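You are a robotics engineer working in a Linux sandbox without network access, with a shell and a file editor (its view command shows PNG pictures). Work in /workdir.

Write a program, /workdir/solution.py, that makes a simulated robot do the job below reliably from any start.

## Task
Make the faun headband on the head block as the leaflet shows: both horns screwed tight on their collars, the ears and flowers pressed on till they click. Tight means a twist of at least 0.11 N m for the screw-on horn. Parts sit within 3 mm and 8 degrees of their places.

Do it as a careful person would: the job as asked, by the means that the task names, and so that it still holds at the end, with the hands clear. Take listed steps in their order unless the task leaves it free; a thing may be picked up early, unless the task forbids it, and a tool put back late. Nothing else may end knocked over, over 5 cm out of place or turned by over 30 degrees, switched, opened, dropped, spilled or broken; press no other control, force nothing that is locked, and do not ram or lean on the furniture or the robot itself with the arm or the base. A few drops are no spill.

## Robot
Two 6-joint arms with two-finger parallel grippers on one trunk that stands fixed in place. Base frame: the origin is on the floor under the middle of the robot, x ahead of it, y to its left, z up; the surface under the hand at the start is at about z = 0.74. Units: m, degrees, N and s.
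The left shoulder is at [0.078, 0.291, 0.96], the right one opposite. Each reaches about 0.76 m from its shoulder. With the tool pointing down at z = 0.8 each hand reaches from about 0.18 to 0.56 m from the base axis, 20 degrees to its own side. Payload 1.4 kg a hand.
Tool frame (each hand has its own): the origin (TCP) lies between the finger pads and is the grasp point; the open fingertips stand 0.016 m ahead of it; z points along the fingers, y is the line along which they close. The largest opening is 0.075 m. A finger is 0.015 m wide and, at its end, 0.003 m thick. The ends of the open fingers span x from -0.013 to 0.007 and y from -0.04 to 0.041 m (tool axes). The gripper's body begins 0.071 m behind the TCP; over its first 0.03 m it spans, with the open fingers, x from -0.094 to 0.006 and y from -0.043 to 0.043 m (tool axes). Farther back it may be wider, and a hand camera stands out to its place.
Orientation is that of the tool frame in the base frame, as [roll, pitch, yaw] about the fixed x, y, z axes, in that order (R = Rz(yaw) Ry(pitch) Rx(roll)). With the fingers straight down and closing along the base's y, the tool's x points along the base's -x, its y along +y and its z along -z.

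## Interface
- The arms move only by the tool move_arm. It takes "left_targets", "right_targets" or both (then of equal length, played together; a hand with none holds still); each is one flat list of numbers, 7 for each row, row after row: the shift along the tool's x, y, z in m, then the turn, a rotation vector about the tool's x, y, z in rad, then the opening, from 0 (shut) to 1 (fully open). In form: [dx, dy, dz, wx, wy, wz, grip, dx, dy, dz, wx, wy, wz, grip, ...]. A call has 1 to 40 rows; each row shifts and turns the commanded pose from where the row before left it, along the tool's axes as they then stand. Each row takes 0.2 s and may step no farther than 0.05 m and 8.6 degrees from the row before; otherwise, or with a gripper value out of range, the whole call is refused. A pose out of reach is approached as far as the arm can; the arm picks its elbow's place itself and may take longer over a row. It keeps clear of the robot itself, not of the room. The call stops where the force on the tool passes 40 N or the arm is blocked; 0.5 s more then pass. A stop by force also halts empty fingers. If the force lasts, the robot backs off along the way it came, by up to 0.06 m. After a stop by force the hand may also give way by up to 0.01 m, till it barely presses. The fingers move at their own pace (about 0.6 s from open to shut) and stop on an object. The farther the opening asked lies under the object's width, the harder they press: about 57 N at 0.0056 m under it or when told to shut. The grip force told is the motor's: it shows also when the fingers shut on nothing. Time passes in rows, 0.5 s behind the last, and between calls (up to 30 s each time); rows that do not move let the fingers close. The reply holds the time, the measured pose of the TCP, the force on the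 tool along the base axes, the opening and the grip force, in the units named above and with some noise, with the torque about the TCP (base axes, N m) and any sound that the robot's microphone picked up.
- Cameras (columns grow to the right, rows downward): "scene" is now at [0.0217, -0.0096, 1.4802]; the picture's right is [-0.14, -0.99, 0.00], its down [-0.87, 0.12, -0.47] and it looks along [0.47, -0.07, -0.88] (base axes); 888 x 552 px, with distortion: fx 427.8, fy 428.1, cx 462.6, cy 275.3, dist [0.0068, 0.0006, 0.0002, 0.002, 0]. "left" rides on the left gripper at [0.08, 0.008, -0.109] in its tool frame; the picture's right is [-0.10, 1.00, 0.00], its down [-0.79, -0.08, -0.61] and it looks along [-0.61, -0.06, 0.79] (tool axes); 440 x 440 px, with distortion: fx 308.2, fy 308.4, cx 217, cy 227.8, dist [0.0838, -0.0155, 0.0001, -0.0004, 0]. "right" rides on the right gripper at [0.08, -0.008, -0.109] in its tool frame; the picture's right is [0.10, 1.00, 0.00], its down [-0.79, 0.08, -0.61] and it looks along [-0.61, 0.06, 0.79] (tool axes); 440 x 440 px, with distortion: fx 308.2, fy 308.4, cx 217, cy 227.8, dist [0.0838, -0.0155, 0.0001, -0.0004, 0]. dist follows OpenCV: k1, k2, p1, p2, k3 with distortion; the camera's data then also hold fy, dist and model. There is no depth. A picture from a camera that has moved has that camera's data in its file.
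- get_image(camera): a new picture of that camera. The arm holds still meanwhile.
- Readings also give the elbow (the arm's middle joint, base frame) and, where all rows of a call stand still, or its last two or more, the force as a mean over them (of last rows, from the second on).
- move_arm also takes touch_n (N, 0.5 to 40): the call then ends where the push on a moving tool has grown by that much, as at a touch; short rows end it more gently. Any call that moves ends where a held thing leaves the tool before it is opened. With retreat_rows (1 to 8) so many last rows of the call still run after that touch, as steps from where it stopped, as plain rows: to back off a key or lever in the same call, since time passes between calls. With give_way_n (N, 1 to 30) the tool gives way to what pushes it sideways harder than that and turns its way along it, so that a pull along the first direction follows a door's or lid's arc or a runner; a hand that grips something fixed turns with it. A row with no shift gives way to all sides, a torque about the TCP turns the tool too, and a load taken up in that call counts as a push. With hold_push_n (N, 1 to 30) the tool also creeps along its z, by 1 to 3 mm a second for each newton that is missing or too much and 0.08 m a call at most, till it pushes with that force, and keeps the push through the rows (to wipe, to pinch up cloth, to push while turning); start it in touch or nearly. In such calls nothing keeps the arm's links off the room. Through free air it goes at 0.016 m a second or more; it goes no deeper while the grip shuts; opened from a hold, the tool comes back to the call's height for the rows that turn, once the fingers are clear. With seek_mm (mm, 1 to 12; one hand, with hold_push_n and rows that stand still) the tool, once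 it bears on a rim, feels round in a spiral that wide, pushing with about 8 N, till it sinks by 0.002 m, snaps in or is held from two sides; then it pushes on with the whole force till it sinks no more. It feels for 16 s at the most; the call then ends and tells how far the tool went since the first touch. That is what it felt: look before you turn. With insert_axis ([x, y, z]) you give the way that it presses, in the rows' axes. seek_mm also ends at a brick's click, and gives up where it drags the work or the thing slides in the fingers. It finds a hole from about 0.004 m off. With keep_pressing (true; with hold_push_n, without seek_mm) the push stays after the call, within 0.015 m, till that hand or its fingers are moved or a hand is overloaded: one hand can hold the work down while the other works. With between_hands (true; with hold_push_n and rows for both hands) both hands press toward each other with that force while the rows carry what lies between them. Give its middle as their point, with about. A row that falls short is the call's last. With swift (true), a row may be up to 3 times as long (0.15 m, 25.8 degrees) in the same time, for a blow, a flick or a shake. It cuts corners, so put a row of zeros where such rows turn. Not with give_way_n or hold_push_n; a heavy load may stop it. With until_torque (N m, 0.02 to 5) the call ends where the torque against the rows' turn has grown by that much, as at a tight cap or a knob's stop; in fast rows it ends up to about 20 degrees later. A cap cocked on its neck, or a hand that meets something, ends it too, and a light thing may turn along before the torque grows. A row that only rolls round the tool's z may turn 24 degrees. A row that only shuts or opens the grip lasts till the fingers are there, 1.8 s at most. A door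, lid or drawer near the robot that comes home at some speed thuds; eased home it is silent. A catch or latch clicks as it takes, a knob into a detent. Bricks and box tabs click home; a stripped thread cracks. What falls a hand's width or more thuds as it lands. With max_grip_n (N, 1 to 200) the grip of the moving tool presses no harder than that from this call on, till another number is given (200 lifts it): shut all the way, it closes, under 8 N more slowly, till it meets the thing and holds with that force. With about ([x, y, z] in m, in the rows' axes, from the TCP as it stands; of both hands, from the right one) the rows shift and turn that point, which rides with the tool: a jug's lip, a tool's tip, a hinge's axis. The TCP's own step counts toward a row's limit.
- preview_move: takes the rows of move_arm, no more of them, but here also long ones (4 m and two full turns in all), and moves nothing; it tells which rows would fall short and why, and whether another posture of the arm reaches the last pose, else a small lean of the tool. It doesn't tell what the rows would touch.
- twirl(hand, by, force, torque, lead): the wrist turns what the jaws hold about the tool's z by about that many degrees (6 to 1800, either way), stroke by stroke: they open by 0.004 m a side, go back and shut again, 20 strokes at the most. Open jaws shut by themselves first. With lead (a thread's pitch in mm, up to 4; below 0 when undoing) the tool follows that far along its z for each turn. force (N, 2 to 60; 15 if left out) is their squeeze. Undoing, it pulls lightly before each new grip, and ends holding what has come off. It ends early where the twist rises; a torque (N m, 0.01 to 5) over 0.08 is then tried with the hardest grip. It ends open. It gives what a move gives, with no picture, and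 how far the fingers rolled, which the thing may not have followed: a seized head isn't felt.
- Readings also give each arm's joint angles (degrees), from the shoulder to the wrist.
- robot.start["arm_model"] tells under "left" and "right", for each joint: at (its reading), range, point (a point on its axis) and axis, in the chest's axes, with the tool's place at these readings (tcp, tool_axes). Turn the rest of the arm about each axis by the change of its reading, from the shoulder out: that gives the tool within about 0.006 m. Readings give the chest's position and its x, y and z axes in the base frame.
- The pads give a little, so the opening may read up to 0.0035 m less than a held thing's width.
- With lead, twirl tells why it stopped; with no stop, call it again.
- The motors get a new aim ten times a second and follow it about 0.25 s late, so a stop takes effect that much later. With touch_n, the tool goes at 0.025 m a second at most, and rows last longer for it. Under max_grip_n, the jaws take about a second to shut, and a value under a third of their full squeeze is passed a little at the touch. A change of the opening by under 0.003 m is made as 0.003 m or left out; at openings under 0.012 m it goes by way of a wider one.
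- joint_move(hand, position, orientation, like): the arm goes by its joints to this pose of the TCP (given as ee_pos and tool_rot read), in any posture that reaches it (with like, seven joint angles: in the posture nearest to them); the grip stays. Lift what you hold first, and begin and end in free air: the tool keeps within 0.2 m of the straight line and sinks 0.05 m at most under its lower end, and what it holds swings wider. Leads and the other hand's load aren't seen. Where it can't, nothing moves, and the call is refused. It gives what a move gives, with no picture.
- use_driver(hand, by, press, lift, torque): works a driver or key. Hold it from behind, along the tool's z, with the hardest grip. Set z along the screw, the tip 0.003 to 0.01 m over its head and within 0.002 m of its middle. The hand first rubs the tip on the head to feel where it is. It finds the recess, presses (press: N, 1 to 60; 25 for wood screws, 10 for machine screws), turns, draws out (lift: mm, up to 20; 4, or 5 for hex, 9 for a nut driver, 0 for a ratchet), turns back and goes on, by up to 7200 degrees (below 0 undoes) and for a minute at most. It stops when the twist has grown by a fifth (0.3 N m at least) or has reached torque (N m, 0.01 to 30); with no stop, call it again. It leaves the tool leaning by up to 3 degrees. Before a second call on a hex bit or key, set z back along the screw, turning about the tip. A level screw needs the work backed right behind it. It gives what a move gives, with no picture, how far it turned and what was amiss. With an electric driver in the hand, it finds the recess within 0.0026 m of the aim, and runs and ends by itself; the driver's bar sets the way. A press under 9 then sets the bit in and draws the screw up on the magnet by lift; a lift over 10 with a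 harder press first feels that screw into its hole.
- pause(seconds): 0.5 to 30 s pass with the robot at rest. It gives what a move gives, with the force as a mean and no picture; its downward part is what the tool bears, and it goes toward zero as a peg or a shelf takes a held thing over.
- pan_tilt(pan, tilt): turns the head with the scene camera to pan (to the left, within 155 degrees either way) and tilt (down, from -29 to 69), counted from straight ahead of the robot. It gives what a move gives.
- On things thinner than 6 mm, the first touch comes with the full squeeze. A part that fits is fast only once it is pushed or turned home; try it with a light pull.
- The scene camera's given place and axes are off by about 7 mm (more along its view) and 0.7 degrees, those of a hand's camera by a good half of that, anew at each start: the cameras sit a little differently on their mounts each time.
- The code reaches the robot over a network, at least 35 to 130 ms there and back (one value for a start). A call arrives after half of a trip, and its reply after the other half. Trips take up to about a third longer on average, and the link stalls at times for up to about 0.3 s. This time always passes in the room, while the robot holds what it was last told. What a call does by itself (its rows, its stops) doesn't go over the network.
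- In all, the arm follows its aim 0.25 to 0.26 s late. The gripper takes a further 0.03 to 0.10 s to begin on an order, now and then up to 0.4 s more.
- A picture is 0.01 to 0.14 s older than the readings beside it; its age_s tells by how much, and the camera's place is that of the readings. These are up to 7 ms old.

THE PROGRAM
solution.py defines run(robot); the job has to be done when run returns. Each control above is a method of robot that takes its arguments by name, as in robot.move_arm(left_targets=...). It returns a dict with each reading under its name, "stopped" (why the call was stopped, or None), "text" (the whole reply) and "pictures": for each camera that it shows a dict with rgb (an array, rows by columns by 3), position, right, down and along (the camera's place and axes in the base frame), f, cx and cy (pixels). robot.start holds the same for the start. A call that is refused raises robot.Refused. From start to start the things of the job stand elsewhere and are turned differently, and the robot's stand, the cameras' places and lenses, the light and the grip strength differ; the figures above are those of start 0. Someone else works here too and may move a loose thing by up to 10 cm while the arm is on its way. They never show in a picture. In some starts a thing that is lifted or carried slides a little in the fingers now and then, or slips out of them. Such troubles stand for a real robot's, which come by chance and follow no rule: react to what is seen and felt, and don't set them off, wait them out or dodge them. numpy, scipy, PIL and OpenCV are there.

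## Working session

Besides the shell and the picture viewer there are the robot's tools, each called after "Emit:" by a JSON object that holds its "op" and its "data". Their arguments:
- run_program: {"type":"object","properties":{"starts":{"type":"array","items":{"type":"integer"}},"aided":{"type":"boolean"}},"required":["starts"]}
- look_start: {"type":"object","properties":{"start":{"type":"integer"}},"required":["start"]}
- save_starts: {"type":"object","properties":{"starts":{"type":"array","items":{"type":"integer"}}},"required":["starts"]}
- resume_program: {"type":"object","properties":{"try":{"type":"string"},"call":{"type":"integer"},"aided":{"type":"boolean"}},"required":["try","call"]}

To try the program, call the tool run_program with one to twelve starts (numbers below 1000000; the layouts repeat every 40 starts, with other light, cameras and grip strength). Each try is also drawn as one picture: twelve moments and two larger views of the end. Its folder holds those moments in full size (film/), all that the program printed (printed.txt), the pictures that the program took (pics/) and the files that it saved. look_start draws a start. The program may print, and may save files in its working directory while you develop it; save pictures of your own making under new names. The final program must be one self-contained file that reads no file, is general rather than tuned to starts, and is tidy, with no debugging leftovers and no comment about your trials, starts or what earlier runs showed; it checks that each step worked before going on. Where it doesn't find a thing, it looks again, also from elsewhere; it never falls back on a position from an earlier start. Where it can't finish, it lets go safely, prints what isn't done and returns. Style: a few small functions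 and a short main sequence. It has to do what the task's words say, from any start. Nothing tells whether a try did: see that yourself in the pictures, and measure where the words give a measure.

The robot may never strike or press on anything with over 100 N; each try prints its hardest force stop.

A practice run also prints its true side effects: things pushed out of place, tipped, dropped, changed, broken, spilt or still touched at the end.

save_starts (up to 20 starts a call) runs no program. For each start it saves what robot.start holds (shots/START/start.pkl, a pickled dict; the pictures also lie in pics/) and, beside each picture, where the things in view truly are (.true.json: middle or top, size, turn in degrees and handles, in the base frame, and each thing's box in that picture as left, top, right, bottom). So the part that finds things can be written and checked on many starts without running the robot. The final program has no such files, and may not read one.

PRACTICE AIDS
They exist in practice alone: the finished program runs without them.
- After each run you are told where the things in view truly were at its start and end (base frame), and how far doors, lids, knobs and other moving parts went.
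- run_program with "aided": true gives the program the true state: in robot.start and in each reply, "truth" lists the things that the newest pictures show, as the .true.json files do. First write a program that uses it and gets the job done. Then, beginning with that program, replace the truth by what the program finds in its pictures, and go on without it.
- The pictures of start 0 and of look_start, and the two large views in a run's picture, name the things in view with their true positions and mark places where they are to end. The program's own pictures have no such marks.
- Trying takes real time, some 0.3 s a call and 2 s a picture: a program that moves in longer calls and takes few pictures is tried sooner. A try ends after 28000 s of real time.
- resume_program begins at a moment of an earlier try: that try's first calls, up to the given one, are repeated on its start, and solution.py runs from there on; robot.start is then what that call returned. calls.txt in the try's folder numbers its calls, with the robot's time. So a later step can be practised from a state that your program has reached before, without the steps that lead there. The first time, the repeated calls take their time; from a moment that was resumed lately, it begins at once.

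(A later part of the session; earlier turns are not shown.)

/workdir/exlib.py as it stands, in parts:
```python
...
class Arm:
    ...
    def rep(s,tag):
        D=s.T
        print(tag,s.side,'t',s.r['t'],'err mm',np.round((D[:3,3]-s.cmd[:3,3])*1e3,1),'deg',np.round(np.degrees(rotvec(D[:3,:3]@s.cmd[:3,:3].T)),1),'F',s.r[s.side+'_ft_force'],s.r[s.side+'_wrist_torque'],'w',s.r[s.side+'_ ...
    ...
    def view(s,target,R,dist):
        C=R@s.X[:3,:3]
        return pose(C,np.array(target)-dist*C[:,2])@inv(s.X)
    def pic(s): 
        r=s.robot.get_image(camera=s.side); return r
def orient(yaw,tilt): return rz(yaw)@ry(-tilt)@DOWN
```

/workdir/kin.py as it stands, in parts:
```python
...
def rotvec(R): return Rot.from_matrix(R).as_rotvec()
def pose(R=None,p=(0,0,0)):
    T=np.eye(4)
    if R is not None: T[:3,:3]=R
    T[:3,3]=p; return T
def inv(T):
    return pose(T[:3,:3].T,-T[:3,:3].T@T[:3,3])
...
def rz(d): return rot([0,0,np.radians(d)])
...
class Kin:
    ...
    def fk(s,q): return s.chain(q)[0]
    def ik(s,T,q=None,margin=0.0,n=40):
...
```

```bash
cd /workdir; ls runs/004_start5 runs/004_start5/pics | head -50; cut -c1-220 runs/004_start5/printed.txt | head -110; head -5 runs/004_start5/calls.txt | cut -c1-300
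```

```text
runs/004_start5:
calls.txt
film
film.png
pics
printed.txt
solution.py

runs/004_start5/pics:
000_left.json
000_left.png
000_right.json
000_right.png
000_scene.json
000_scene.png
051_scene.json
051_scene.png
053_right.json
053_right.png
055_right.json
055_right.png
056_right.json
056_right.png
057_right.json
057_right.png
058_right.json
058_right.png
059_right.json
059_right.png
063_left.json
063_left.png
065_left.json
065_left.png
067_left.json
067_left.png
069_left.json
069_left.png
/workdir/runs/004_start5 ['.link', 'solution.py', 'printed.txt', 'pics']
[[ 9.87188883e-02 -7.86853320e-01 -6.09193264e-01  7.92140737e-02]
 [ 9.95115360e-01  7.80337501e-02  6.04661424e-02 -7.76590609e-03]
 [-4.03499854e-05 -6.12186725e-01  7.90713230e-01 -1.08986564e-01]
 [ 0.00000000e+00  0.00000000e+00  0.00000000e+00  1.00000000e+00]] [[-9.74230789e-02 -7.86435535e-01 -6.09940893e-01  8.03125622e-02]
 [ 9.95242647e-01 -7.64266517e-02 -6.04238355e-02  8.13411445e-03]
 [ 9.03711131e-04 -6.12925865e-01  7.90139903e-01 -1.08106284e-01]
 [ 0.00000000e+00  0.00000000e+00  0.00000000e+00  1.00000000e+00]]
[{'name': 'vine headband', 'centre': [0.414, 0.408, 0.811], 'size': [0.19, 0.065, 0.132], 'yaw': -16.0, 'tilt': 4, 'foot_top_z': [0.738, 0.883]}, {'name': 'moss collar', 'centre': [0.214, 0.002, 0.754], 'size': [0.038, 0
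lin right t 0.8 err mm [ 0.1 -0.4  0. ] deg [0. 0. 0.] F [0.5, -1.1, 0.2] [-0.02, 0.01, -0.01] w 0.075 0.1 None []
lin right t 1.6 err mm [ 0.1 -0.4  0. ] deg [0. 0. 0.] F [0.2, -0.1, -0.3] [0.01, -0.01, 0.05] w 0.075 0.1 None []
lin right t 2.5 err mm [ 0.1 -0.4  0. ] deg [0. 0. 0.] F [-0.1, 0.4, 0.3] [-0.02, 0.01, -0.02] w 0.075 0.0 None []
t: 2.5
left_ee_pos: [0.2424, 0.3451, 1.0234]
left_tool_rot: [179.9, -0.2, 179.0]
left_ft_force: [0.5, 0.0, 0.0]
left_mean force: [0.21, -0.16, 0.18]
left_wrist_torque: [0.0, -0.03, -0.02]
left_width: 0.075
left_finger_force: 0.1
left_joint angles: [-11.0, -8.1, 0.0, 102.2, 86.0, 90.1, -12.0]
left_elbow: [0.0429, 0.2969, 1.2212]
right_ee_pos: [0.3964, -0.3052, 0.8825]
right_tool_rot: [-179.4, -0.1, -179.8]
right_ft_force: [-0.1, 0.4, 0.3]
right_mean force: [0.0, -0.19, -0.4]
right_wrist_torque: [-0.02, 0.01, -0.02]
right_width: 0.075
right_finger_force: 0.0
right_joint angles: [-0.5, 26.8, 0.0, 93.7, 59.5, 90.6, -0.7]
right_elbow: [0.199, -0.3009, 1.1961]
right joints allow a turn about the tool's z of: [120.0, -120.0]
chest position: [-0.0001, -0.0001, 0.96]
chest axes: [[1.0, 0.0, 0.0], [0.0, 1.0, 0.0], [0.0, 0.0, 1.0]]
head pan, tilt: [14.5, 64.2]
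dict_keys(['stopped', 'text', 't', 'left_ee_pos', 'left_tool_rot', 'left_ft_force', 'left_mean force', 'left_wrist_torque', 'left_width', 'left_finger_force', 'left_joint angles', 'left_elbow', 'right_ee_pos', 'right_too
lin right t 4.2 err mm [ 4.2 -1.2  4. ] deg [-0.  -1.1 -1.4] F [4.2, -0.1, 2.4] [-0.01, -0.07, -0.06] w 0.075 0.1 None []
lin right t 5.1 err mm [ 3.7 -0.9  3.8] deg [ 0.1 -1.  -1.1] F [3.4, 0.9, 3.3] [-0.02, -0.08, -0.09] w 0.075 0.1 None []
lin right t 5.9 err mm [ 3.7 -0.9  3.8] deg [ 0.1 -1.  -1.1] F [3.3, -0.1, 2.0] [-0.03, -0.06, -0.12] w 0.075 0.0 None []
lin right t 6.7 err mm [ 3.7 -0.9  3.8] deg [ 0.1 -1.  -1.1] F [3.4, 0.2, 2.4] [-0.03, -0.08, -0.08] w 0.075 0.0 None []
lin right t 7.6 err mm [ 2.8 -1.   3.7] deg [ 0.1 -1.  -1. ] F [1.6, -0.2, 2.0] [0.01, -0.05, -0.08] w 0.075 0.2 None []
lin right t 8.4 err mm [ 1.8 -1.   3.6] deg [ 0.1 -1.  -1. ] F [0.4, 0.5, 1.2] [-0.03, -0.04, -0.06] w 0.075 0.1 None []
lin right t 9.2 err mm [ 1.  -1.4  3.5] deg [ 0.1 -1.  -1. ] F [-0.8, 0.1, 0.2] [-0.03, -0.05, -0.09] w 0.075 0.1 None []
lin right t 10.1 err mm [ 0.  -1.6  3.5] deg [ 0.1 -1.  -0.9] F [-1.8, -0.4, 0.7] [-0.03, -0.05, -0.1] w 0.075 0.1 None []
lin right t 10.9 err mm [-0.8 -1.7  2.7] deg [ 0.1 -0.8 -0.9] F [-2.5, 1.2, -1.1] [0.0, -0.05, -0.12] w 0.075 0.1 None []
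lin right t 11.7 err mm [-1.8 -1.7  0.5] deg [-0.  -0.4 -0.9] F [-5.4, -0.4, -2.2] [-0.03, -0.05, -0.08] w 0.075 0.1 None []
lin right t 12.6 err mm [-0.8 -1.8  0.5] deg [-0.  -0.4 -0.9] F [-3.5, 0.2, -2.5] [-0.07, -0.07, -0.08] w 0.075 0.0 None []
lin right t 13.4 err mm [ 0.1 -1.2  0.6] deg [-0.  -0.4 -0.8] F [-2.6, -0.3, -1.9] [-0.03, -0.04, -0.09] w 0.075 0.0 None []
lin right t 14.2 err mm [ 1.1 -1.5  0.7] deg [-0.  -0.4 -0.9] F [-0.5, 0.3, -1.2] [-0.01, -0.05, -0.05] w 0.075 0.1 None []
lin right t 15.1 err mm [ 2.  -1.2  0.8] deg [-0.  -0.4 -0.8] F [0.7, 0.7, -0.5] [-0.04, -0.08, -0.04] w 0.075 0.0 None []
lin right t 15.9 err mm [ 3.  -1.2  0.8] deg [-0.  -0.4 -0.8] F [0.2, 0.1, 0.7] [0.0, -0.04, -0.08] w 0.075 0.0 None []
lin right t 16.7 err mm [ 4.1 -1.   0.7] deg [-0.  -0.4 -0.8] F [2.6, 0.4, 1.1] [-0.04, -0.07, -0.07] w 0.075 0.0 None []
lin right t 17.6 err mm [ 4.1 -2.   0.7] deg [-0.  -0.4 -0.8] F [3.2, 1.4, 2.5] [-0.03, -0.04, -0.04] w 0.075 0.1 None []
lin right t 18.4 err mm [ 4.1 -2.7  0.6] deg [-0.  -0.4 -0.8] F [2.4, -0.6, 1.9] [-0.03, -0.02, -0.03] w 0.075 0.0 None []
lin right t 19.2 err mm [ 3.9 -3.2  0.7] deg [-0.  -0.4 -0.7] F [2.8, -1.0, 1.6] [-0.02, -0.03, 0.01] w 0.075 0.0 None []
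lin right t 20.1 err mm [ 4.  -3.6  0.8] deg [-0.  -0.4 -0.6] F [2.2, -1.4, 1.3] [-0.01, -0.04, 0.0] w 0.075 0.1 None []
lin right t 20.9 err mm [ 3.7 -4.   0.8] deg [-0.  -0.4 -0.5] F [2.0, -0.5, 1.0] [0.0, -0.04, -0.01] w 0.075 0.1 None []
lin right t 21.8 err mm [ 3.5 -3.1  0.9] deg [-0.  -0.4 -0.2] F [2.9, -1.4, 1.6] [-0.05, -0.1, 0.06] w 0.075 0.1 None []
lin right t 22.6 err mm [ 3.5 -2.1  0.9] deg [-0.  -0.4 -0.2] F [2.7, -1.4, 1.0] [-0.01, -0.06, 0.05] w 0.075 0.0 None []
lin right t 23.4 err mm [ 3.5 -1.3  0.9] deg [-0.  -0.4 -0.2] F [1.9, -0.4, 2.7] [-0.02, -0.06, 0.04] w 0.075 0.0 None []
lin right t 24.3 err mm [ 3.6 -0.7  0.9] deg [-0.  -0.4 -0.3] F [2.4, -0.1, 0.2] [-0.06, -0.03, 0.01] w 0.075 0.1 None []
lin right t 25.1 err mm [3.6 0.  0.9] deg [-0.  -0.4 -0.3] F [3.5, -0.2, 1.0] [-0.07, -0.01, -0.01] w 0.075 0.0 None []
lin right t 25.9 err mm [3.7 0.8 0.9] deg [-0.  -0.4 -0.4] F [3.3, 1.1, 2.1] [-0.03, -0.06, -0.03] w 0.075 0.1 None []
lin right t 26.8 err mm [3.9 0.9 0.7] deg [-0.  -0.4 -0.4] F [2.3, 1.1, 1.6] [-0.01, -0.08, -0.07] w 0.075 0.0 None []
lin right t 27.6 err mm [ 3.7  0.8 -0.3] deg [-0.1 -0.3 -0.5] F [1.5, 1.7, 1.0] [-0.01, -0.07, -0.1] w 0.075 0.1 None []
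lin right t 28.4 err mm [ 2.7  0.6 -1.3] deg [-0.1 -0.1 -0.4] F [1.6, 1.2, 0.5] [0.03, -0.1, -0.08] w 0.075 0.0 None []
lin right t 29.3 err mm [ 2.3  0.5 -2.4] deg [-0.1 -0.  -0.4] F [-0.1, 1.5, -2.0] [-0.04, -0.07, -0.04] w 0.075 0.0 None []
lin right t 30.1 err mm [ 1.4  0.5 -3.6] deg [-0.2  0.2 -0.4] F [0.1, 0.5, -2.3] [-0.05, -0.05, -0.04] w 0.075 0.0 None []
lin right t 30.9 err mm [ 1.2  0.5 -4.6] deg [-0.1  0.3 -0.4] F [-0.5, 1.2, -1.6] [-0.03, -0.08, -0.08] w 0.075 0.1 None []
lin right t 31.8 err mm [ 0.   0.1 -5.8] deg [-0.2  0.5 -0.4] F [-1.2, 1.1, -3.4] [-0.01, -0.08, -0.06] w 0.075 0.0 None []
lin right t 32.6 err mm [-0.7  0.1 -4.8] deg [-0.2  0.7 -0.4] F [-0.4, 1.6, -1.7] [0.02, -0.04, -0.1] w 0.075 0.1 None []
lin right t 33.5 err mm [-0.8  0.3 -3.8] deg [-0.2  0.7 -0.4] F [-0.1, 1.0, -1.1] [-0.02, -0.05, -0.09] w 0.075 0.1 None []
lin right t 34.3 err mm [-0.8  0.4 -2.9] deg [-0.2  0.7 -0.4] F [1.1, 0.7, 0.2] [-0.05, -0.01, -0.07] w 0.075 0.1 None []
lin right t 35.3 err mm [-0.8  0.5 -1.9] deg [-0.2  0.7 -0.4] F [1.5, 1.7, 0.7] [0.0, 0.05, -0.04] w 0.075 0.0 None []
lin right t 36.1 err mm [-0.8  0.5 -0.9] deg [-0.2  0.7 -0.4] F [0.9, 1.0, 0.6] [-0.02, 0.0, -0.03] w 0.075 0.1 None []
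lin right t 37.0 err mm [-0.7  0.2  0. ] deg [-0.2  0.7 -0.4] F [2.0, 1.6, 1.5] [-0.02, 0.1, -0.06] w 0.075 0.0 None []
taken [{'name': 'vine headband', 'centre': [0.414, 0.408, 0.811], 'size': [0.19, 0.065, 0.132], 'yaw': -16.0, 'tilt': 4, 'foot_top_z': [0.738, 0.883]}, {'name': 'moss collar', 'centre': [0.214, 0.002, 0.754], 'size': [0.
jm right t 38.6 err mm [-1.8  4.6  0.3] deg [ 0.8 -0.2  2.1] F [-9.7, -5.7, -4.7] [0.06, 0.01, 0.08] w 0.075 0.0 None []
[('vine headband', [0.414, 0.408, 0.811]), ('headband leaflet', [0.633, 0.081, 0.873]), ('head block', [0.33, 0.125, 0.824]), ('headband board', [0.33, 0.125, 0.754])]
jm right t 39.8 err mm [ 3.2  6.7 12.1] deg [ 1.7 -2.4  1.3] F [-8.4, -4.9, -3.3] [0.05, -0.05, 0.07] w 0.075 0.3 None []
[('vine headband', [0.414, 0.408, 0.811]), ('headband leaflet', [0.633, 0.081, 0.873]), ('head block', [0.33, 0.125, 0.824]), ('headband board', [0.33, 0.125, 0.754])]
no ik [0.5  0.05 0.97]
[('vine headband', [0.414, 0.408, 0.811]), ('headband leaflet', [0.633, 0.081, 0.873]), ('head block', [0.33, 0.125, 0.824]), ('headband board', [0.33, 0.125, 0.754])]
no ik [0.5  0.05 1.01]
[('vine headband', [0.414, 0.408, 0.811]), ('headband leaflet', [0.633, 0.081, 0.873]), ('head block', [0.33, 0.125, 0.824]), ('headband board', [0.33, 0.125, 0.754])]
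no ik [0.5  0.15 0.97]
[('vine headband', [0.414, 0.408, 0.811]), ('headband leaflet', [0.633, 0.081, 0.873]), ('head block', [0.33, 0.125, 0.824]), ('headband board', [0.33, 0.125, 0.754])]
no ik [0.5  0.15 1.01]
[('vine headband', [0.414, 0.408, 0.811]), ('headband leaflet', [0.633, 0.081, 0.873]), ('head block', [0.33, 0.125, 0.824]), ('headband board', [0.33, 0.125, 0.754])]
jm right t 42.2 err mm [-0.7 -1.2  0.3] deg [-0.7  1.3 -1.1] F [4.8, 0.3, 2.3] [-0.05, 0.07, -0.06] w 0.075 0.0 None []
jm left t 43.4 err mm [-14.5  -2.5  -5.8] deg [ 0.2  2.9 -3. ] F [-7.2, 1.5, -3.1] [-0.07, 0.09, -0.09] w 0.075 0.1 None []
jm left t 44.5 err mm [ 5.  -4.3  7.3] deg [-0.9 -2.5 -1.1] F [-7.9, 1.3, -5.0] [-0.09, -0.09, -0.12] w 0.075 0.0 None []
jm left t 45.7 err mm [ -6.8   8.3 -15.2] deg [0.7 3.9 2.7] F [8.8, 1.0, 1.5] [0.01, 0.1, 0.06] w 0.075 0.0 None []
jm left t 46.8 err mm [ 7.4  2.6 -5.4] deg [ 0.3 -0.9  0.8] F [-0.1, -0.2, -2.2] [0.02, -0.15, 0.05] w 0.075 0.1 None []
1 0.8 s move_arm
2 1.6 s move_arm
3 2.5 s move_arm
4 4.2 s move_arm
5 5.1 s move_arm
```

View /workdir/runs/004_start5/film.png

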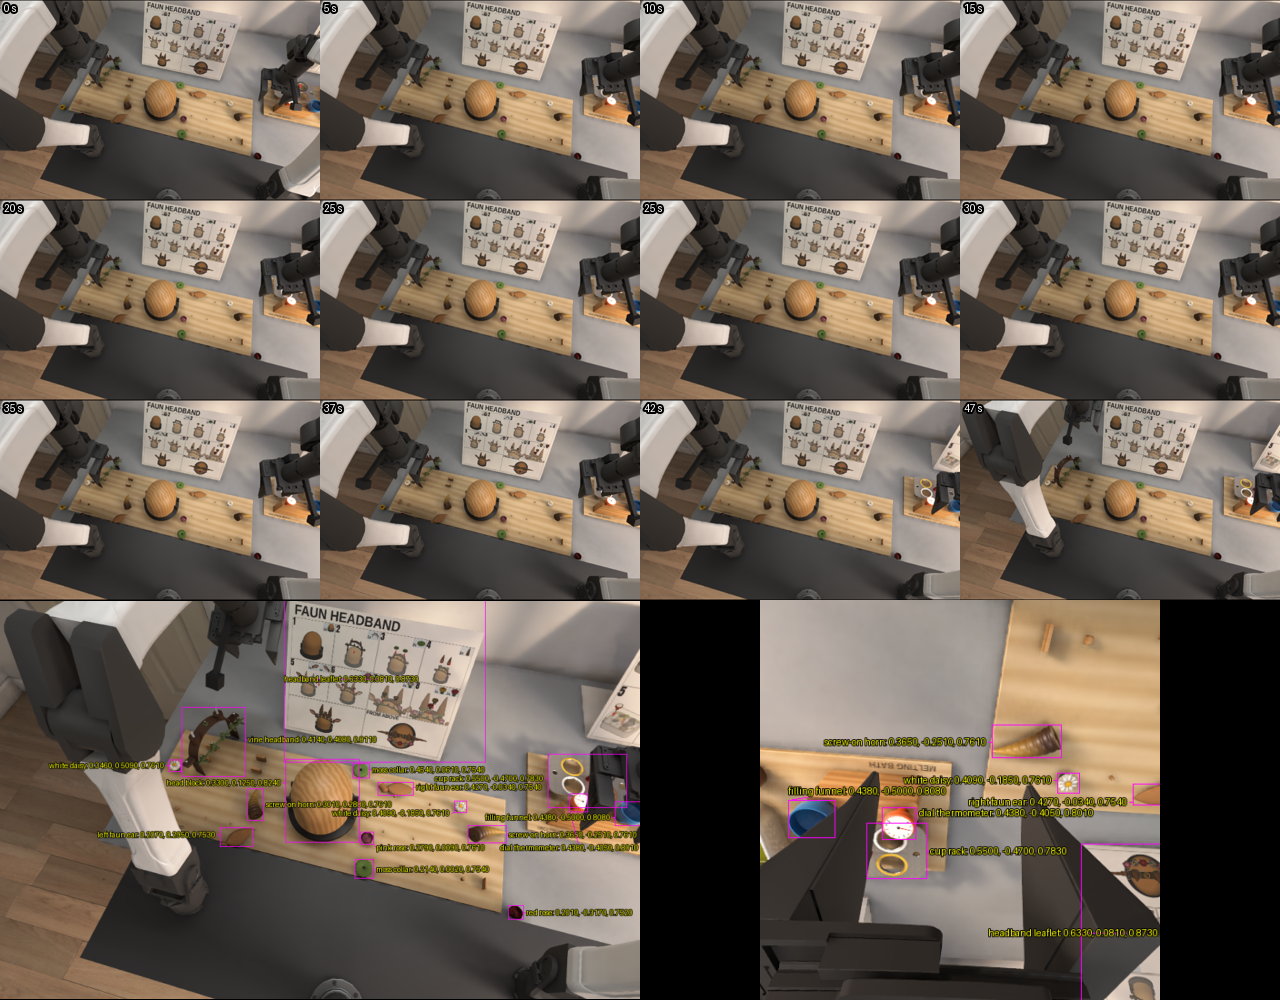

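```bash
cd /workdir; cat > mont.py <<'E'
import sys,cv2,numpy as np,glob,os
def mont(ims,cols,out='/workdir/v/m.png'):
    h=max(i.shape[0] for i in ims); w=max(i.shape[1] for i in ims)
    rows=-(-len(ims)//cols); M=np.zeros((rows*h,cols*w,3),np.uint8)
    for k,i in enumerate(ims): M[k//cols*h:k//cols*h+i.shape[0],k%cols*w:k%cols*w+i.shape[1]]=i
    cv2.imwrite(out,M)
if __name__=='__main__':
    # mont.py run cols scale ids...
    d=glob.glob('/workdir/runs/%s*'%sys.argv[1])[0]; cols=int(sys.argv[2]); sc=float(sys.argv[3])
    fs=sorted(glob.glob(d+'/pics/*.png'),key=lambda f:int(os.path.basename(f).split('_')[0]))
    sel=[]
    for a in sys.argv[4:]:
        lo,hi=(a.split('-')+[a])[:2] if '-' in a else (a,a)
        sel+=[f for f in fs if int(lo)<=int(os.path.basename(f).split('_')[0])<=int(hi)]
    ims=[]
    for f in sel:
        i=cv2.imread(f)
        if 'scene' not in f: i=cv2.rotate(i,cv2.ROTATE_180)
        else: i=i[56:496,224:664]
        if os.environ.get('CROP'):
            x0,y0,x1,y1=map(int,os.environ['CROP'].split(',')); i=i[y0:y1,x0:x1]
        i=cv2.resize(i,None,fx=sc,fy=sc,interpolation=cv2.INTER_CUBIC if sc>1 else cv2.INTER_AREA)
        if os.environ.get('GAM'): i=(255*(i/255)**float(os.environ['GAM'])).astype(np.uint8)
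        cv2.putText(i,os.path.basename(f)[:-4],(4,14),0,0.45,(0,255,255),1); ims.append(i)
    mont(ims,cols)
E
python3 mont.py 004 2 2 53 55 63 65
```

```text
(no output)
```

View /workdir/v/m.png

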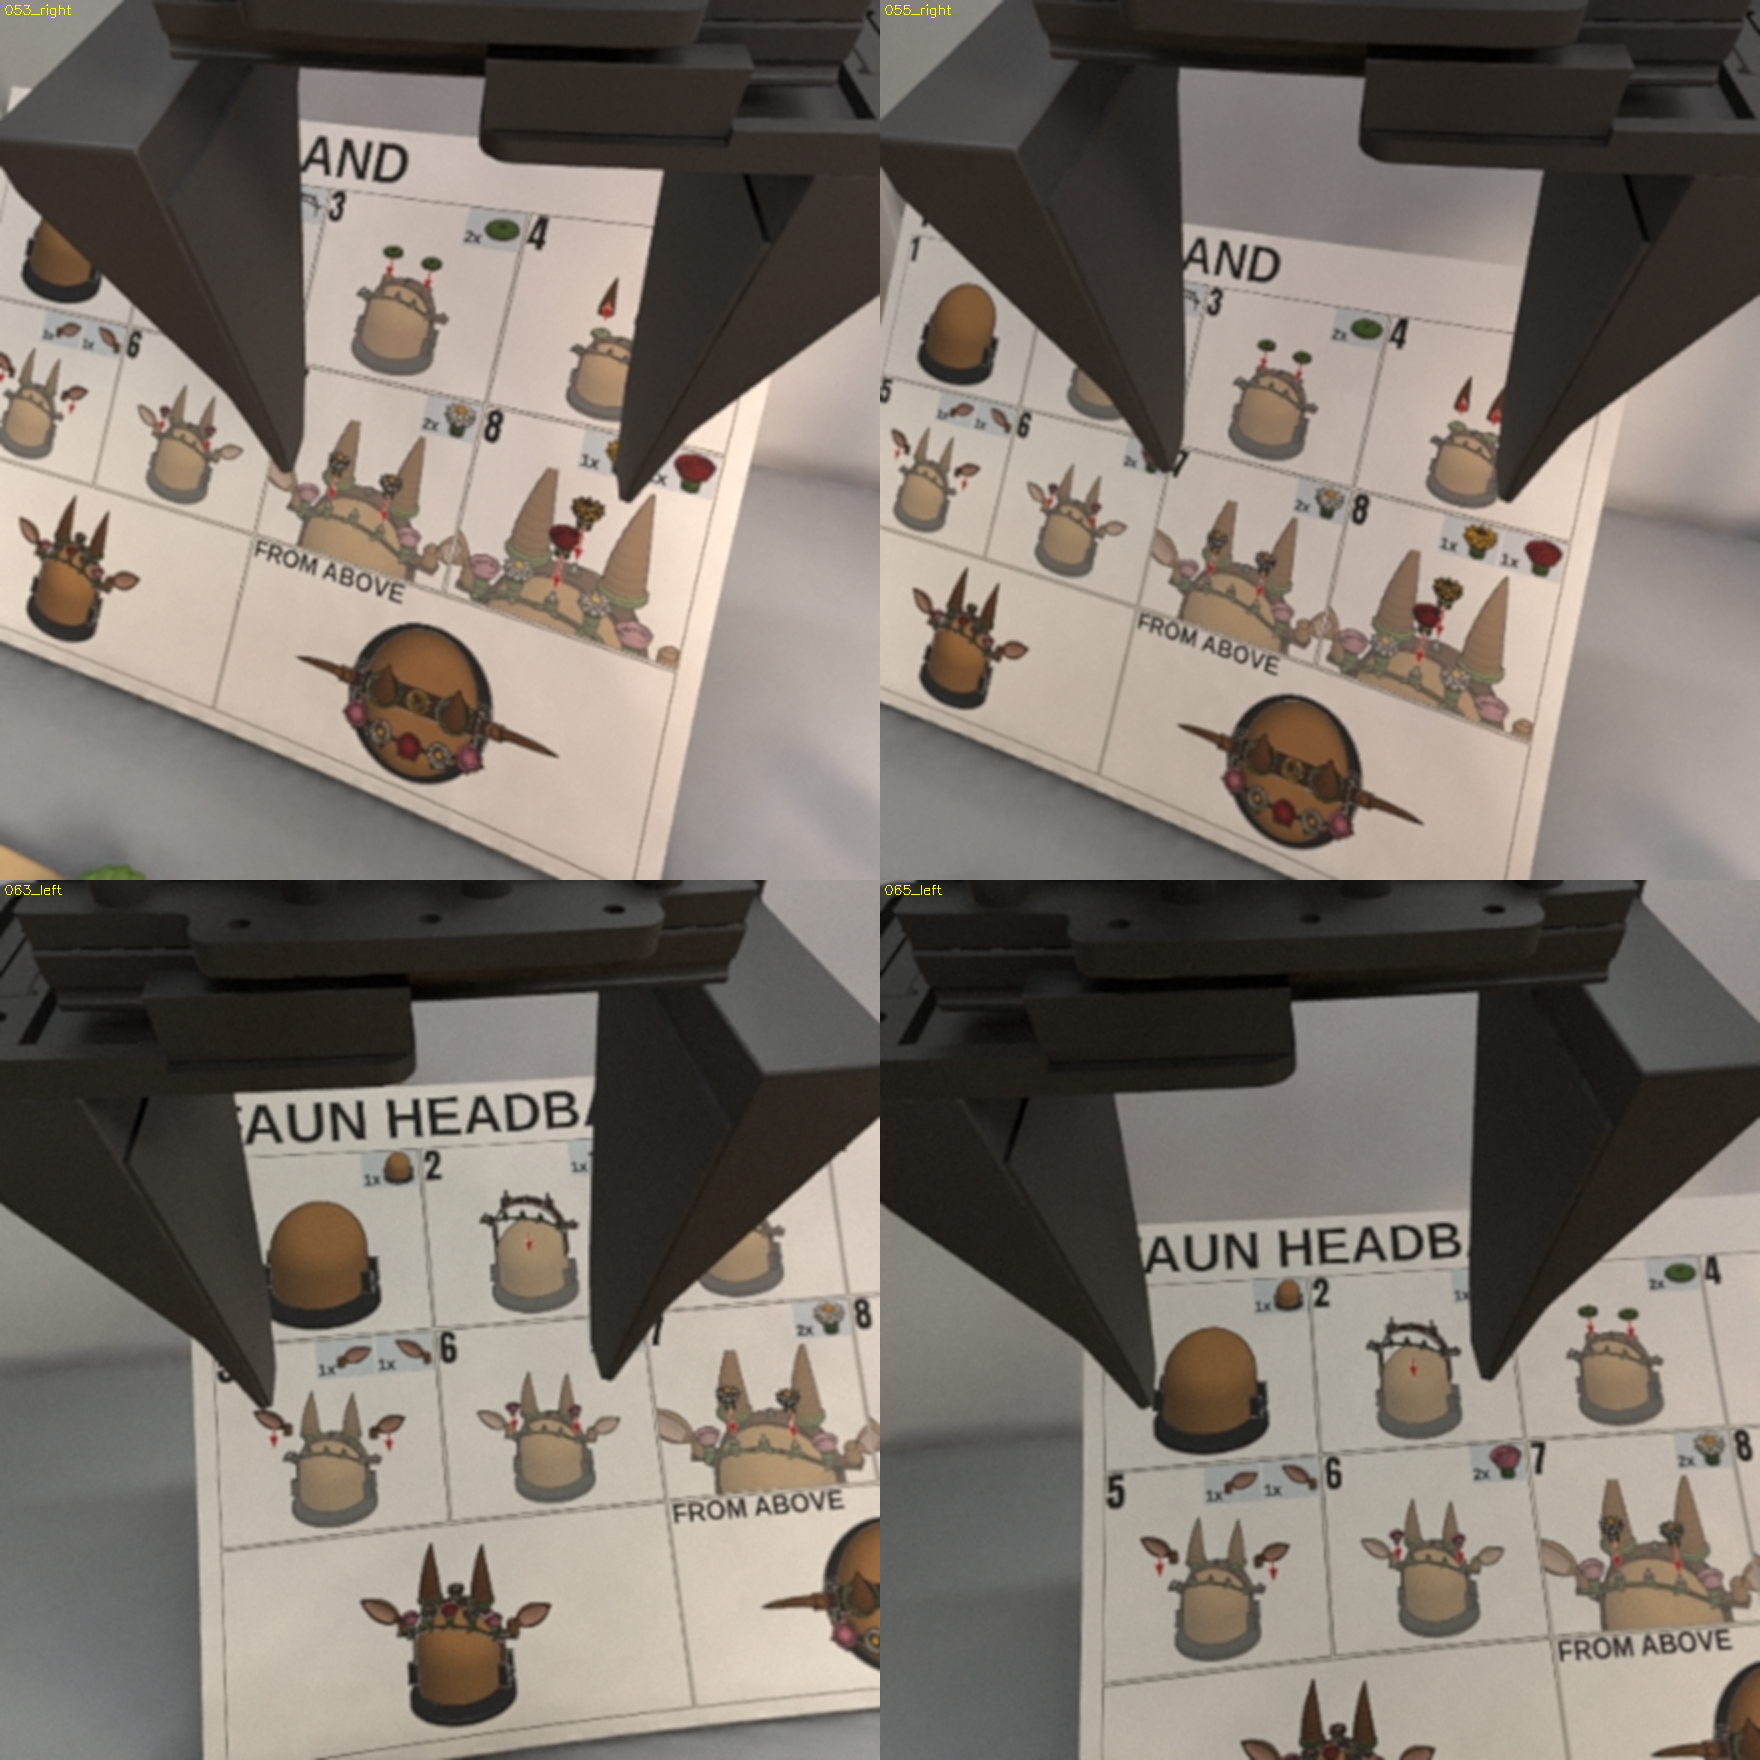

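```bash
cd /workdir; cat >> exlib.py <<'E'
def boxpts(lo,hi,n=3):
    return np.stack(np.meshgrid(*[np.linspace(a,b,n) for a,b in zip(lo,hi)]),-1).reshape(-1,3)
GP=np.vstack([boxpts([-0.013,0.037,-0.07],[0.007,0.045,0.016],4),boxpts([-0.013,-0.045,-0.07],[0.007,-0.037,0.016],4),boxpts([-0.094,-0.05,-0.1],[0.006,0.05,-0.065],5),boxpts([0.06,-0.028,-0.14],[0.11,0.028,-0.095],4),boxpts([-0.08,-0.035,-0.26],[-0.01,0.035,-0.1],5)])
def clear(T,truth):
    P=GP@T[:3,:3].T+T[:3,3]; d=P[:,2].min()-0.75
    for t in truth:
        if 'board' in t['name'] or 'centre' not in t: continue
        c=np.array(t['centre']); h=np.array(t['size'])/2
        if t['tilt']>30: h=np.array([0.035,0.035,0.015])
        if 'leaflet' in t['name']:
            Q=(P-c)@rz(t['yaw']); 
            dd=np.maximum.reduce([abs(Q[:,0])-0.21,Q[:,2]-h[2],-(Q[:,1]+h[1])*0.9+(Q[:,2]+h[2])*0.4]); d=min(d,dd.min()); continue
        Q=abs((P-c)@rz(t['yaw']))-h
        d=min(d,np.linalg.norm(np.maximum(Q,0),axis=1).min())
    return d
def safe_to(A,T,truth):
    q1,e=A.K.ik(T,margin=0.04)
    if e>1e-3 or clear(T,truth)<0.022: return False
    def ok(a,b): return all(clear(A.K.fk(a+(b-a)*u),truth)>0.018 for u in np.linspace(0.1,0.9,12))
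    q0=A.K.ik(A.cmd,A.q)[0]
    path=[q1]
    if not ok(q0,q1):
        up=lambda q:np.r_[q[0],np.radians([15,80,70]),q[4],q[5]]
        lift=lambda q:A.K.ik(pose(None,[0,0,0.1])@A.K.fk(q),q,0.04)[0]
        path=[lift(q0),up(q0),up(q1),lift(q1),q1]
    rows=[]
    for q in path:
        n=int(np.ceil(np.degrees(abs(q-q0).sum())/5))+1
        for i in range(1,n+1):
            B=A.K.fk(q0+(q-q0)*i/n); D=inv(A.cmd)@B; A.cmd=B
            rows.append([*D[:3,3],*rotvec(D[:3,:3]),1])
        q0=q
    rows+=[[0]*6+[1]]
    for i in range(0,len(rows),40):
        A.r=A.robot.move_arm(**{A.side+'_targets':[float(x) for r in rows[i:i+40] for x in r]})
    A.rep('to'); return True
def home(A,truth):
    s=1 if A.side=='left' else -1
    safe_to(A,pose(orient(s*50,0),[0.22,s*0.49,1.01]),truth)
def alltruth(robot):
    return robot.get_image(camera='scene')['truth']
LOG=[]
def shot(A,tag):
    r=A.pic(); r=dict(r); r['tag']=tag; r['q']=A.q; r['T']=A.T; r['side']=A.side; r['cmd']=A.cmd; r['read']={k:v for k,v in A.r.items() if k!='pictures'}; LOG.append(r); print(len(LOG)-1,tag)
E
cat > ex2.py <<'E'
def run(robot):
    L,R=Arm(robot,'left'),Arm(robot,'right')
    truth=robot.start['truth']
    truth+=[dict(name='head block',centre=[0.48,0.025,0.824],size=[0.15,0.15,0.151],yaw=-90,tilt=0),dict(name='headband leaflet',centre=[0.75,-0.03,0.873],size=[0.42,0.193,0.265],yaw=-90,tilt=0)]
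    def get(n,i=0): return np.array([t for t in truth if t['name']==n][i]['centre'])
    def orbit(A,c,tag,views,d0=0.12):
        for yaw,tilt in views:
            for d in np.arange(d0,0.3,0.01):
                T=A.view(c,orient(yaw,tilt),d); T=T@A.X@pose(None,[0,0.3*d,0])@inv(A.X)
                if safe_to(A,T,truth): shot(A,f'{tag} {yaw} {tilt} {d:.2f}'); break
    orbit(L,get('vine headband')+[0,0,0.03],'band',[(y,t) for y in (-120,-90,-60,-30,0,30,60,90) for t in (0,30)]+[(-15,50),(-45,50),(15,50)])
    orbit(L,get('left faun ear'),'lear',[(0,0),(0,35),(90,0),(-90,0),(60,35),(-50,35)])
    orbit(L,get('yellow sunflower'),'sun',[(0,0),(0,35)])
    home(L,truth)
    orbit(R,get('head block'),'head',[(y,t) for y in (0,30,60,90,120) for t in (10,30)],0.15)
    orbit(R,get('right faun ear'),'rear',[(0,0),(0,35),(90,0),(-80,0),(60,35),(-50,35),(100,35)])
    orbit(R,get('screw-on horn',1),'horn',[(0,0),(0,35),(90,0),(-80,0),(60,35),(-50,35),(100,35)])
    orbit(R,get('red rose'),'red',[(0,0),(0,35),(60,35)])
    orbit(R,get('moss collar',1),'collar',[(0,5),(0,35),(60,35)])
    pickle.dump((robot.start,LOG),open('log.pkl','wb'))
E
cat kin.py exlib.py ex2.py > solution.py
```

```text
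(no output)
```

Emit:
{"op": "run_program", "data": {"starts": [18], "aided": true}}

```text
start 18: the program ran to its end; ended at 565 s after 130 calls; force stops 0; side effects: none; picture: runs/005_start18/film.png
truly, at the start (base frame, m): vine headband middle [0.431, 0.205, 0.811], turned -3.0 degrees; moss collar middle [0.402, 0.117, 0.754], turned -153.0 degrees; moss collar middle [0.541, -0.32, 0.754], turned 161.0 degrees; screw-on horn middle [0.577, -0.183, 0.761], turned 8.0 degrees; left faun ear middle [0.422, 0.379, 0.754], turned -113.0 degrees; screw-on horn middle [0.48, -0.352, 0.761], turned 115.0 degrees; right faun ear middle [0.501, -0.182, 0.756], turned -168.0 degrees; red rose middle [0.405, -0.197, 0.761], turned 163.0 degrees; white daisy middle [0.534, 0.296, 0.761], turned 177.0 degrees; white daisy middle [0.447, -0.27, 0.761], turned 12.0 degrees; pink rose middle [0.743, 0.268, 0.751], turned -112.0 degrees; pink rose middle [0.416, -0.069, 0.761], turned -162.0 degrees; yellow sunflower middle [0.522, 0.371, 0.761], turned 151.0 degrees; dial thermometer middle [0.638, -0.505, 0.801], turned -90.0 degrees; filling funnel middle [0.638, -0.6, 0.808], turned -90.0 degrees
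truly, at the end (base frame, m): vine headband middle [0.431, 0.205, 0.811], turned -3.0 degrees; moss collar middle [0.402, 0.117, 0.754], turned -153.0 degrees; moss collar middle [0.541, -0.32, 0.754], turned 161.0 degrees; screw-on horn middle [0.577, -0.183, 0.761], turned 8.0 degrees; left faun ear middle [0.422, 0.379, 0.754], turned -113.0 degrees; screw-on horn middle [0.48, -0.352, 0.761], turned 115.0 degrees; right faun ear middle [0.501, -0.182, 0.756], turned -168.0 degrees; red rose middle [0.405, -0.197, 0.761], turned 163.0 degrees; white daisy middle [0.534, 0.296, 0.761], turned 177.0 degrees; white daisy middle [0.447, -0.27, 0.761], turned 12.0 degrees; pink rose middle [0.743, 0.268, 0.751], turned -112.0 degrees; pink rose middle [0.416, -0.069, 0.761], turned -162.0 degrees; yellow sunflower middle [0.522, 0.371, 0.761], turned 151.0 degrees; filling funnel middle [0.638, -0.6, 0.808], turned -90.0 degrees; cup rack middle [0.75, -0.57, 0.783], turned -90.0 degrees; head block middle [0.53, 0.025, 0.824], turned -90.0 degrees
m [ -6.5   0.8 -12.7] deg [-0.2  2.   0.6] F [13.0, 3.8, -1.8] [0.04, 0.07, 0.05] w 0.0749 0.1 None []
28 rear 0 0 0.17
to right t 333.6 err mm [-2.2 -3.7 -9.3] deg [-0.5  1.8  0.3] F [7.5, 1.0, -2.5] [-0.02, 0.06, 0.09] w 0.0749 0.1 None []
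29 rear 0 35 0.17
to right t 350.1 err mm [ 3.3 -0.6 12.5] deg [ 0.1 -1.4 -0.8] F [0.5, -0.5, 2.2] [-0.06, 0.05, -0.07] w 0.0749 0.0 None []
30 rear 90 0 0.18
to right t 358.8 err mm [ -3.4  -1.6 -10.5] deg [-0.6  1.3  0.9] F [9.8, 2.2, -0.1] [-0.04, 0.04, 0.06] w 0.0749 0.0 None []
31 rear -80 0 0.18
to right t 377.0 err mm [ 3.1  1.  11. ] deg [-0.4 -0.8 -0.5] F [0.3, 0.4, 3.0] [-0.05, 0.11, 0.01] w 0.0749 0.0 None []
32 rear 60 35 0.17
to right t 390.6 err mm [ 4.9 -0.1 12.1] deg [-0.8 -1.4 -0.2] F [-0.4, 0.3, 3.1] [-0.06, 0.04, -0.03] w 0.0749 0.1 None []
33 rear 100 35 0.18
to right t 409.5 err mm [ 3.4  1.7 12.7] deg [ 0.1 -1.4  0.4] F [0.5, 0.8, 2.5] [0.11, 0.05, 0.02] w 0.0749 0.1 None []
34 horn 0 0 0.17
to right t 417.4 err mm [-1.7  1.  -7.5] deg [-0.2  1.8 -0.5] F [6.9, -0.3, -2.1] [-0.03, 0.1, -0.09] w 0.0749 0.2 None []
35 horn 0 35 0.17
to right t 432.4 err mm [ 2.9 -0.8 10.4] deg [-0.  -1.2 -1.1] F [1.2, -1.2, 2.6] [-0.01, 0.1, -0.06] w 0.0749 0.0 None []
36 horn 90 0 0.17
to right t 441.9 err mm [0.1 0.2 5.8] deg [-0.4 -0.7  0.6] F [-9.2, 2.9, 1.3] [0.0, -0.1, 0.07] w 0.0749 0.2 None []
37 horn -80 0 0.17
to right t 458.2 err mm [ 2.7 -1.1  9. ] deg [-1.1 -0.7 -0.5] F [0.9, -0.4, 3.2] [-0.04, 0.1, 0.0] w 0.0749 0.1 None []
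38 horn 60 35 0.17
to right t 476.8 err mm [1.2 0.2 7.1] deg [ 0.1 -0.4  0.1] F [-0.4, -1.1, 2.6] [0.08, 0.13, 0.08] w 0.0749 0.2 None []
39 horn -50 35 0.17
to right t 489.2 err mm [ 4.4 -0.4  9.5] deg [-0.5 -1.2 -0.9] F [0.9, -0.1, 2.1] [-0.1, 0.03, -0.04] w 0.0749 0.0 None []
40 red 0 0 0.16
to right t 501.7 err mm [4.4 1.1 5.6] deg [ 0.2 -0.6 -0.3] F [0.2, 0.3, 3.5] [0.0, 0.11, -0.02] w 0.0749 0.0 None []
41 red 0 35 0.15
to right t 521.2 err mm [3.6 0.1 5.5] deg [-0.7 -0.6 -0.7] F [0.0, 0.9, 3.3] [-0.09, 0.12, -0.02] w 0.0749 0.1 None []
42 red 60 35 0.14
to right t 541.0 err mm [ -6.9   1.4 -14.8] deg [-0.   2.   0.4] F [13.2, -0.2, -1.3] [0.03, 0.02, 0.03] w 0.0749 0.0 None []
43 collar 0 5 0.16
to right t 549.5 err mm [-2.4  0.4 -9.1] deg [-0.5  1.6 -0.1] F [7.8, 0.2, -2.8] [-0.04, 0.11, -0.03] w 0.0749 0.0 None []
44 collar 0 35 0.18
to right t 564.7 err mm [ 2.2 -1.2 11.3] deg [-1.2 -0.8 -0.5] F [1.4, 0.3, 3.3] [-0.04, 0.09, -0.07] w 0.0749 0.1 None []
45 collar 60 35 0.18
```

```bash
cd /workdir; cat > lm.py <<'E'
import sys,cv2,numpy as np,glob,os,pickle
from mont import mont
d=glob.glob('/workdir/runs/%s*'%sys.argv[1])[0]; cols=int(sys.argv[2]); sc=float(sys.argv[3])
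st,LOG=pickle.load(open(d+'/log.pkl','rb'))
sel=[]
for a in sys.argv[4:]:
    lo,hi=a.split('-') if '-' in a else (a,a); sel+=range(int(lo),min(int(hi)+1,len(LOG)))
ims=[]
for k in sel:
    r=LOG[k]; c,p=list(r['pictures'].items())[0]; i=p['rgb'][:,:,::-1]
    if c!='scene' and not os.environ.get('RAW'): i=i[::-1,::-1]
    if os.environ.get('CROP'):
        x0,y0,x1,y1=map(int,os.environ['CROP'].split(',')); i=i[y0:y1,x0:x1]
    i=cv2.resize(np.ascontiguousarray(i),None,fx=sc,fy=sc,interpolation=cv2.INTER_CUBIC if sc>1 else cv2.INTER_AREA)
    if os.environ.get('GAM'): i=(255*(i/255)**float(os.environ['GAM'])).astype(np.uint8)
    cv2.putText(i,f"{k} {r['tag']}",(4,14),0,0.45,(0,255,255),1); ims.append(i)
mont(ims,cols)
E
python3 lm.py 005 4 1 0-15
```

```text
(no output)
```

View /workdir/v/m.png

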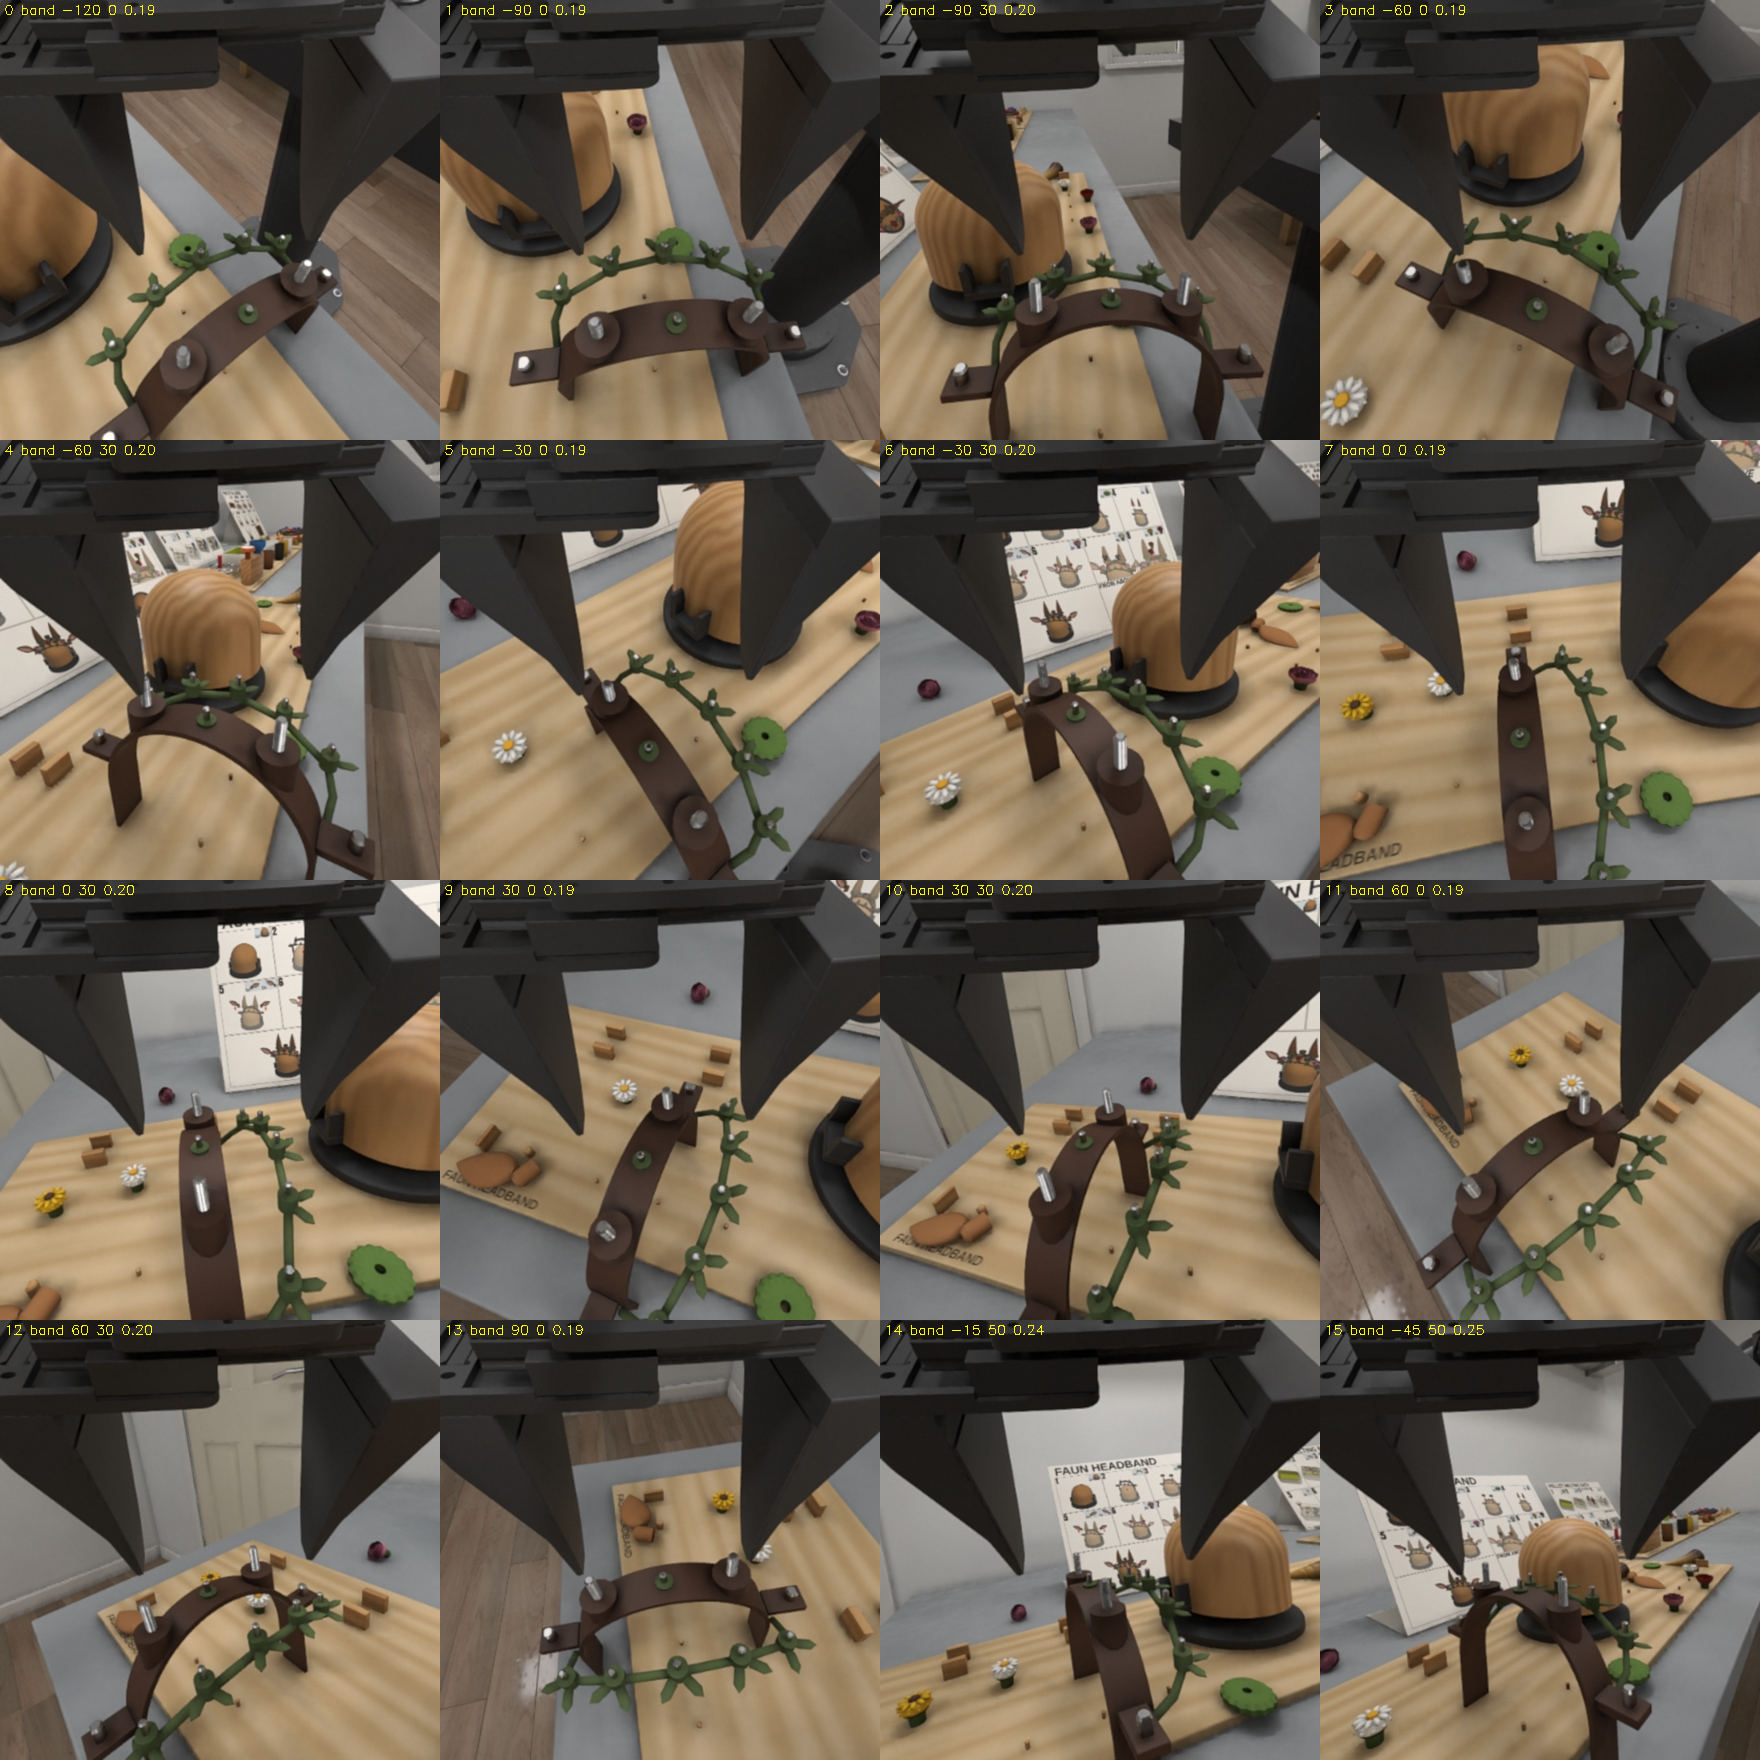

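```bash
cd /workdir; CROP=110,190,330,410 GAM=0.8 python3 lm.py 005 5 1.6 17-24 28-44
```

```text
(no output)
```

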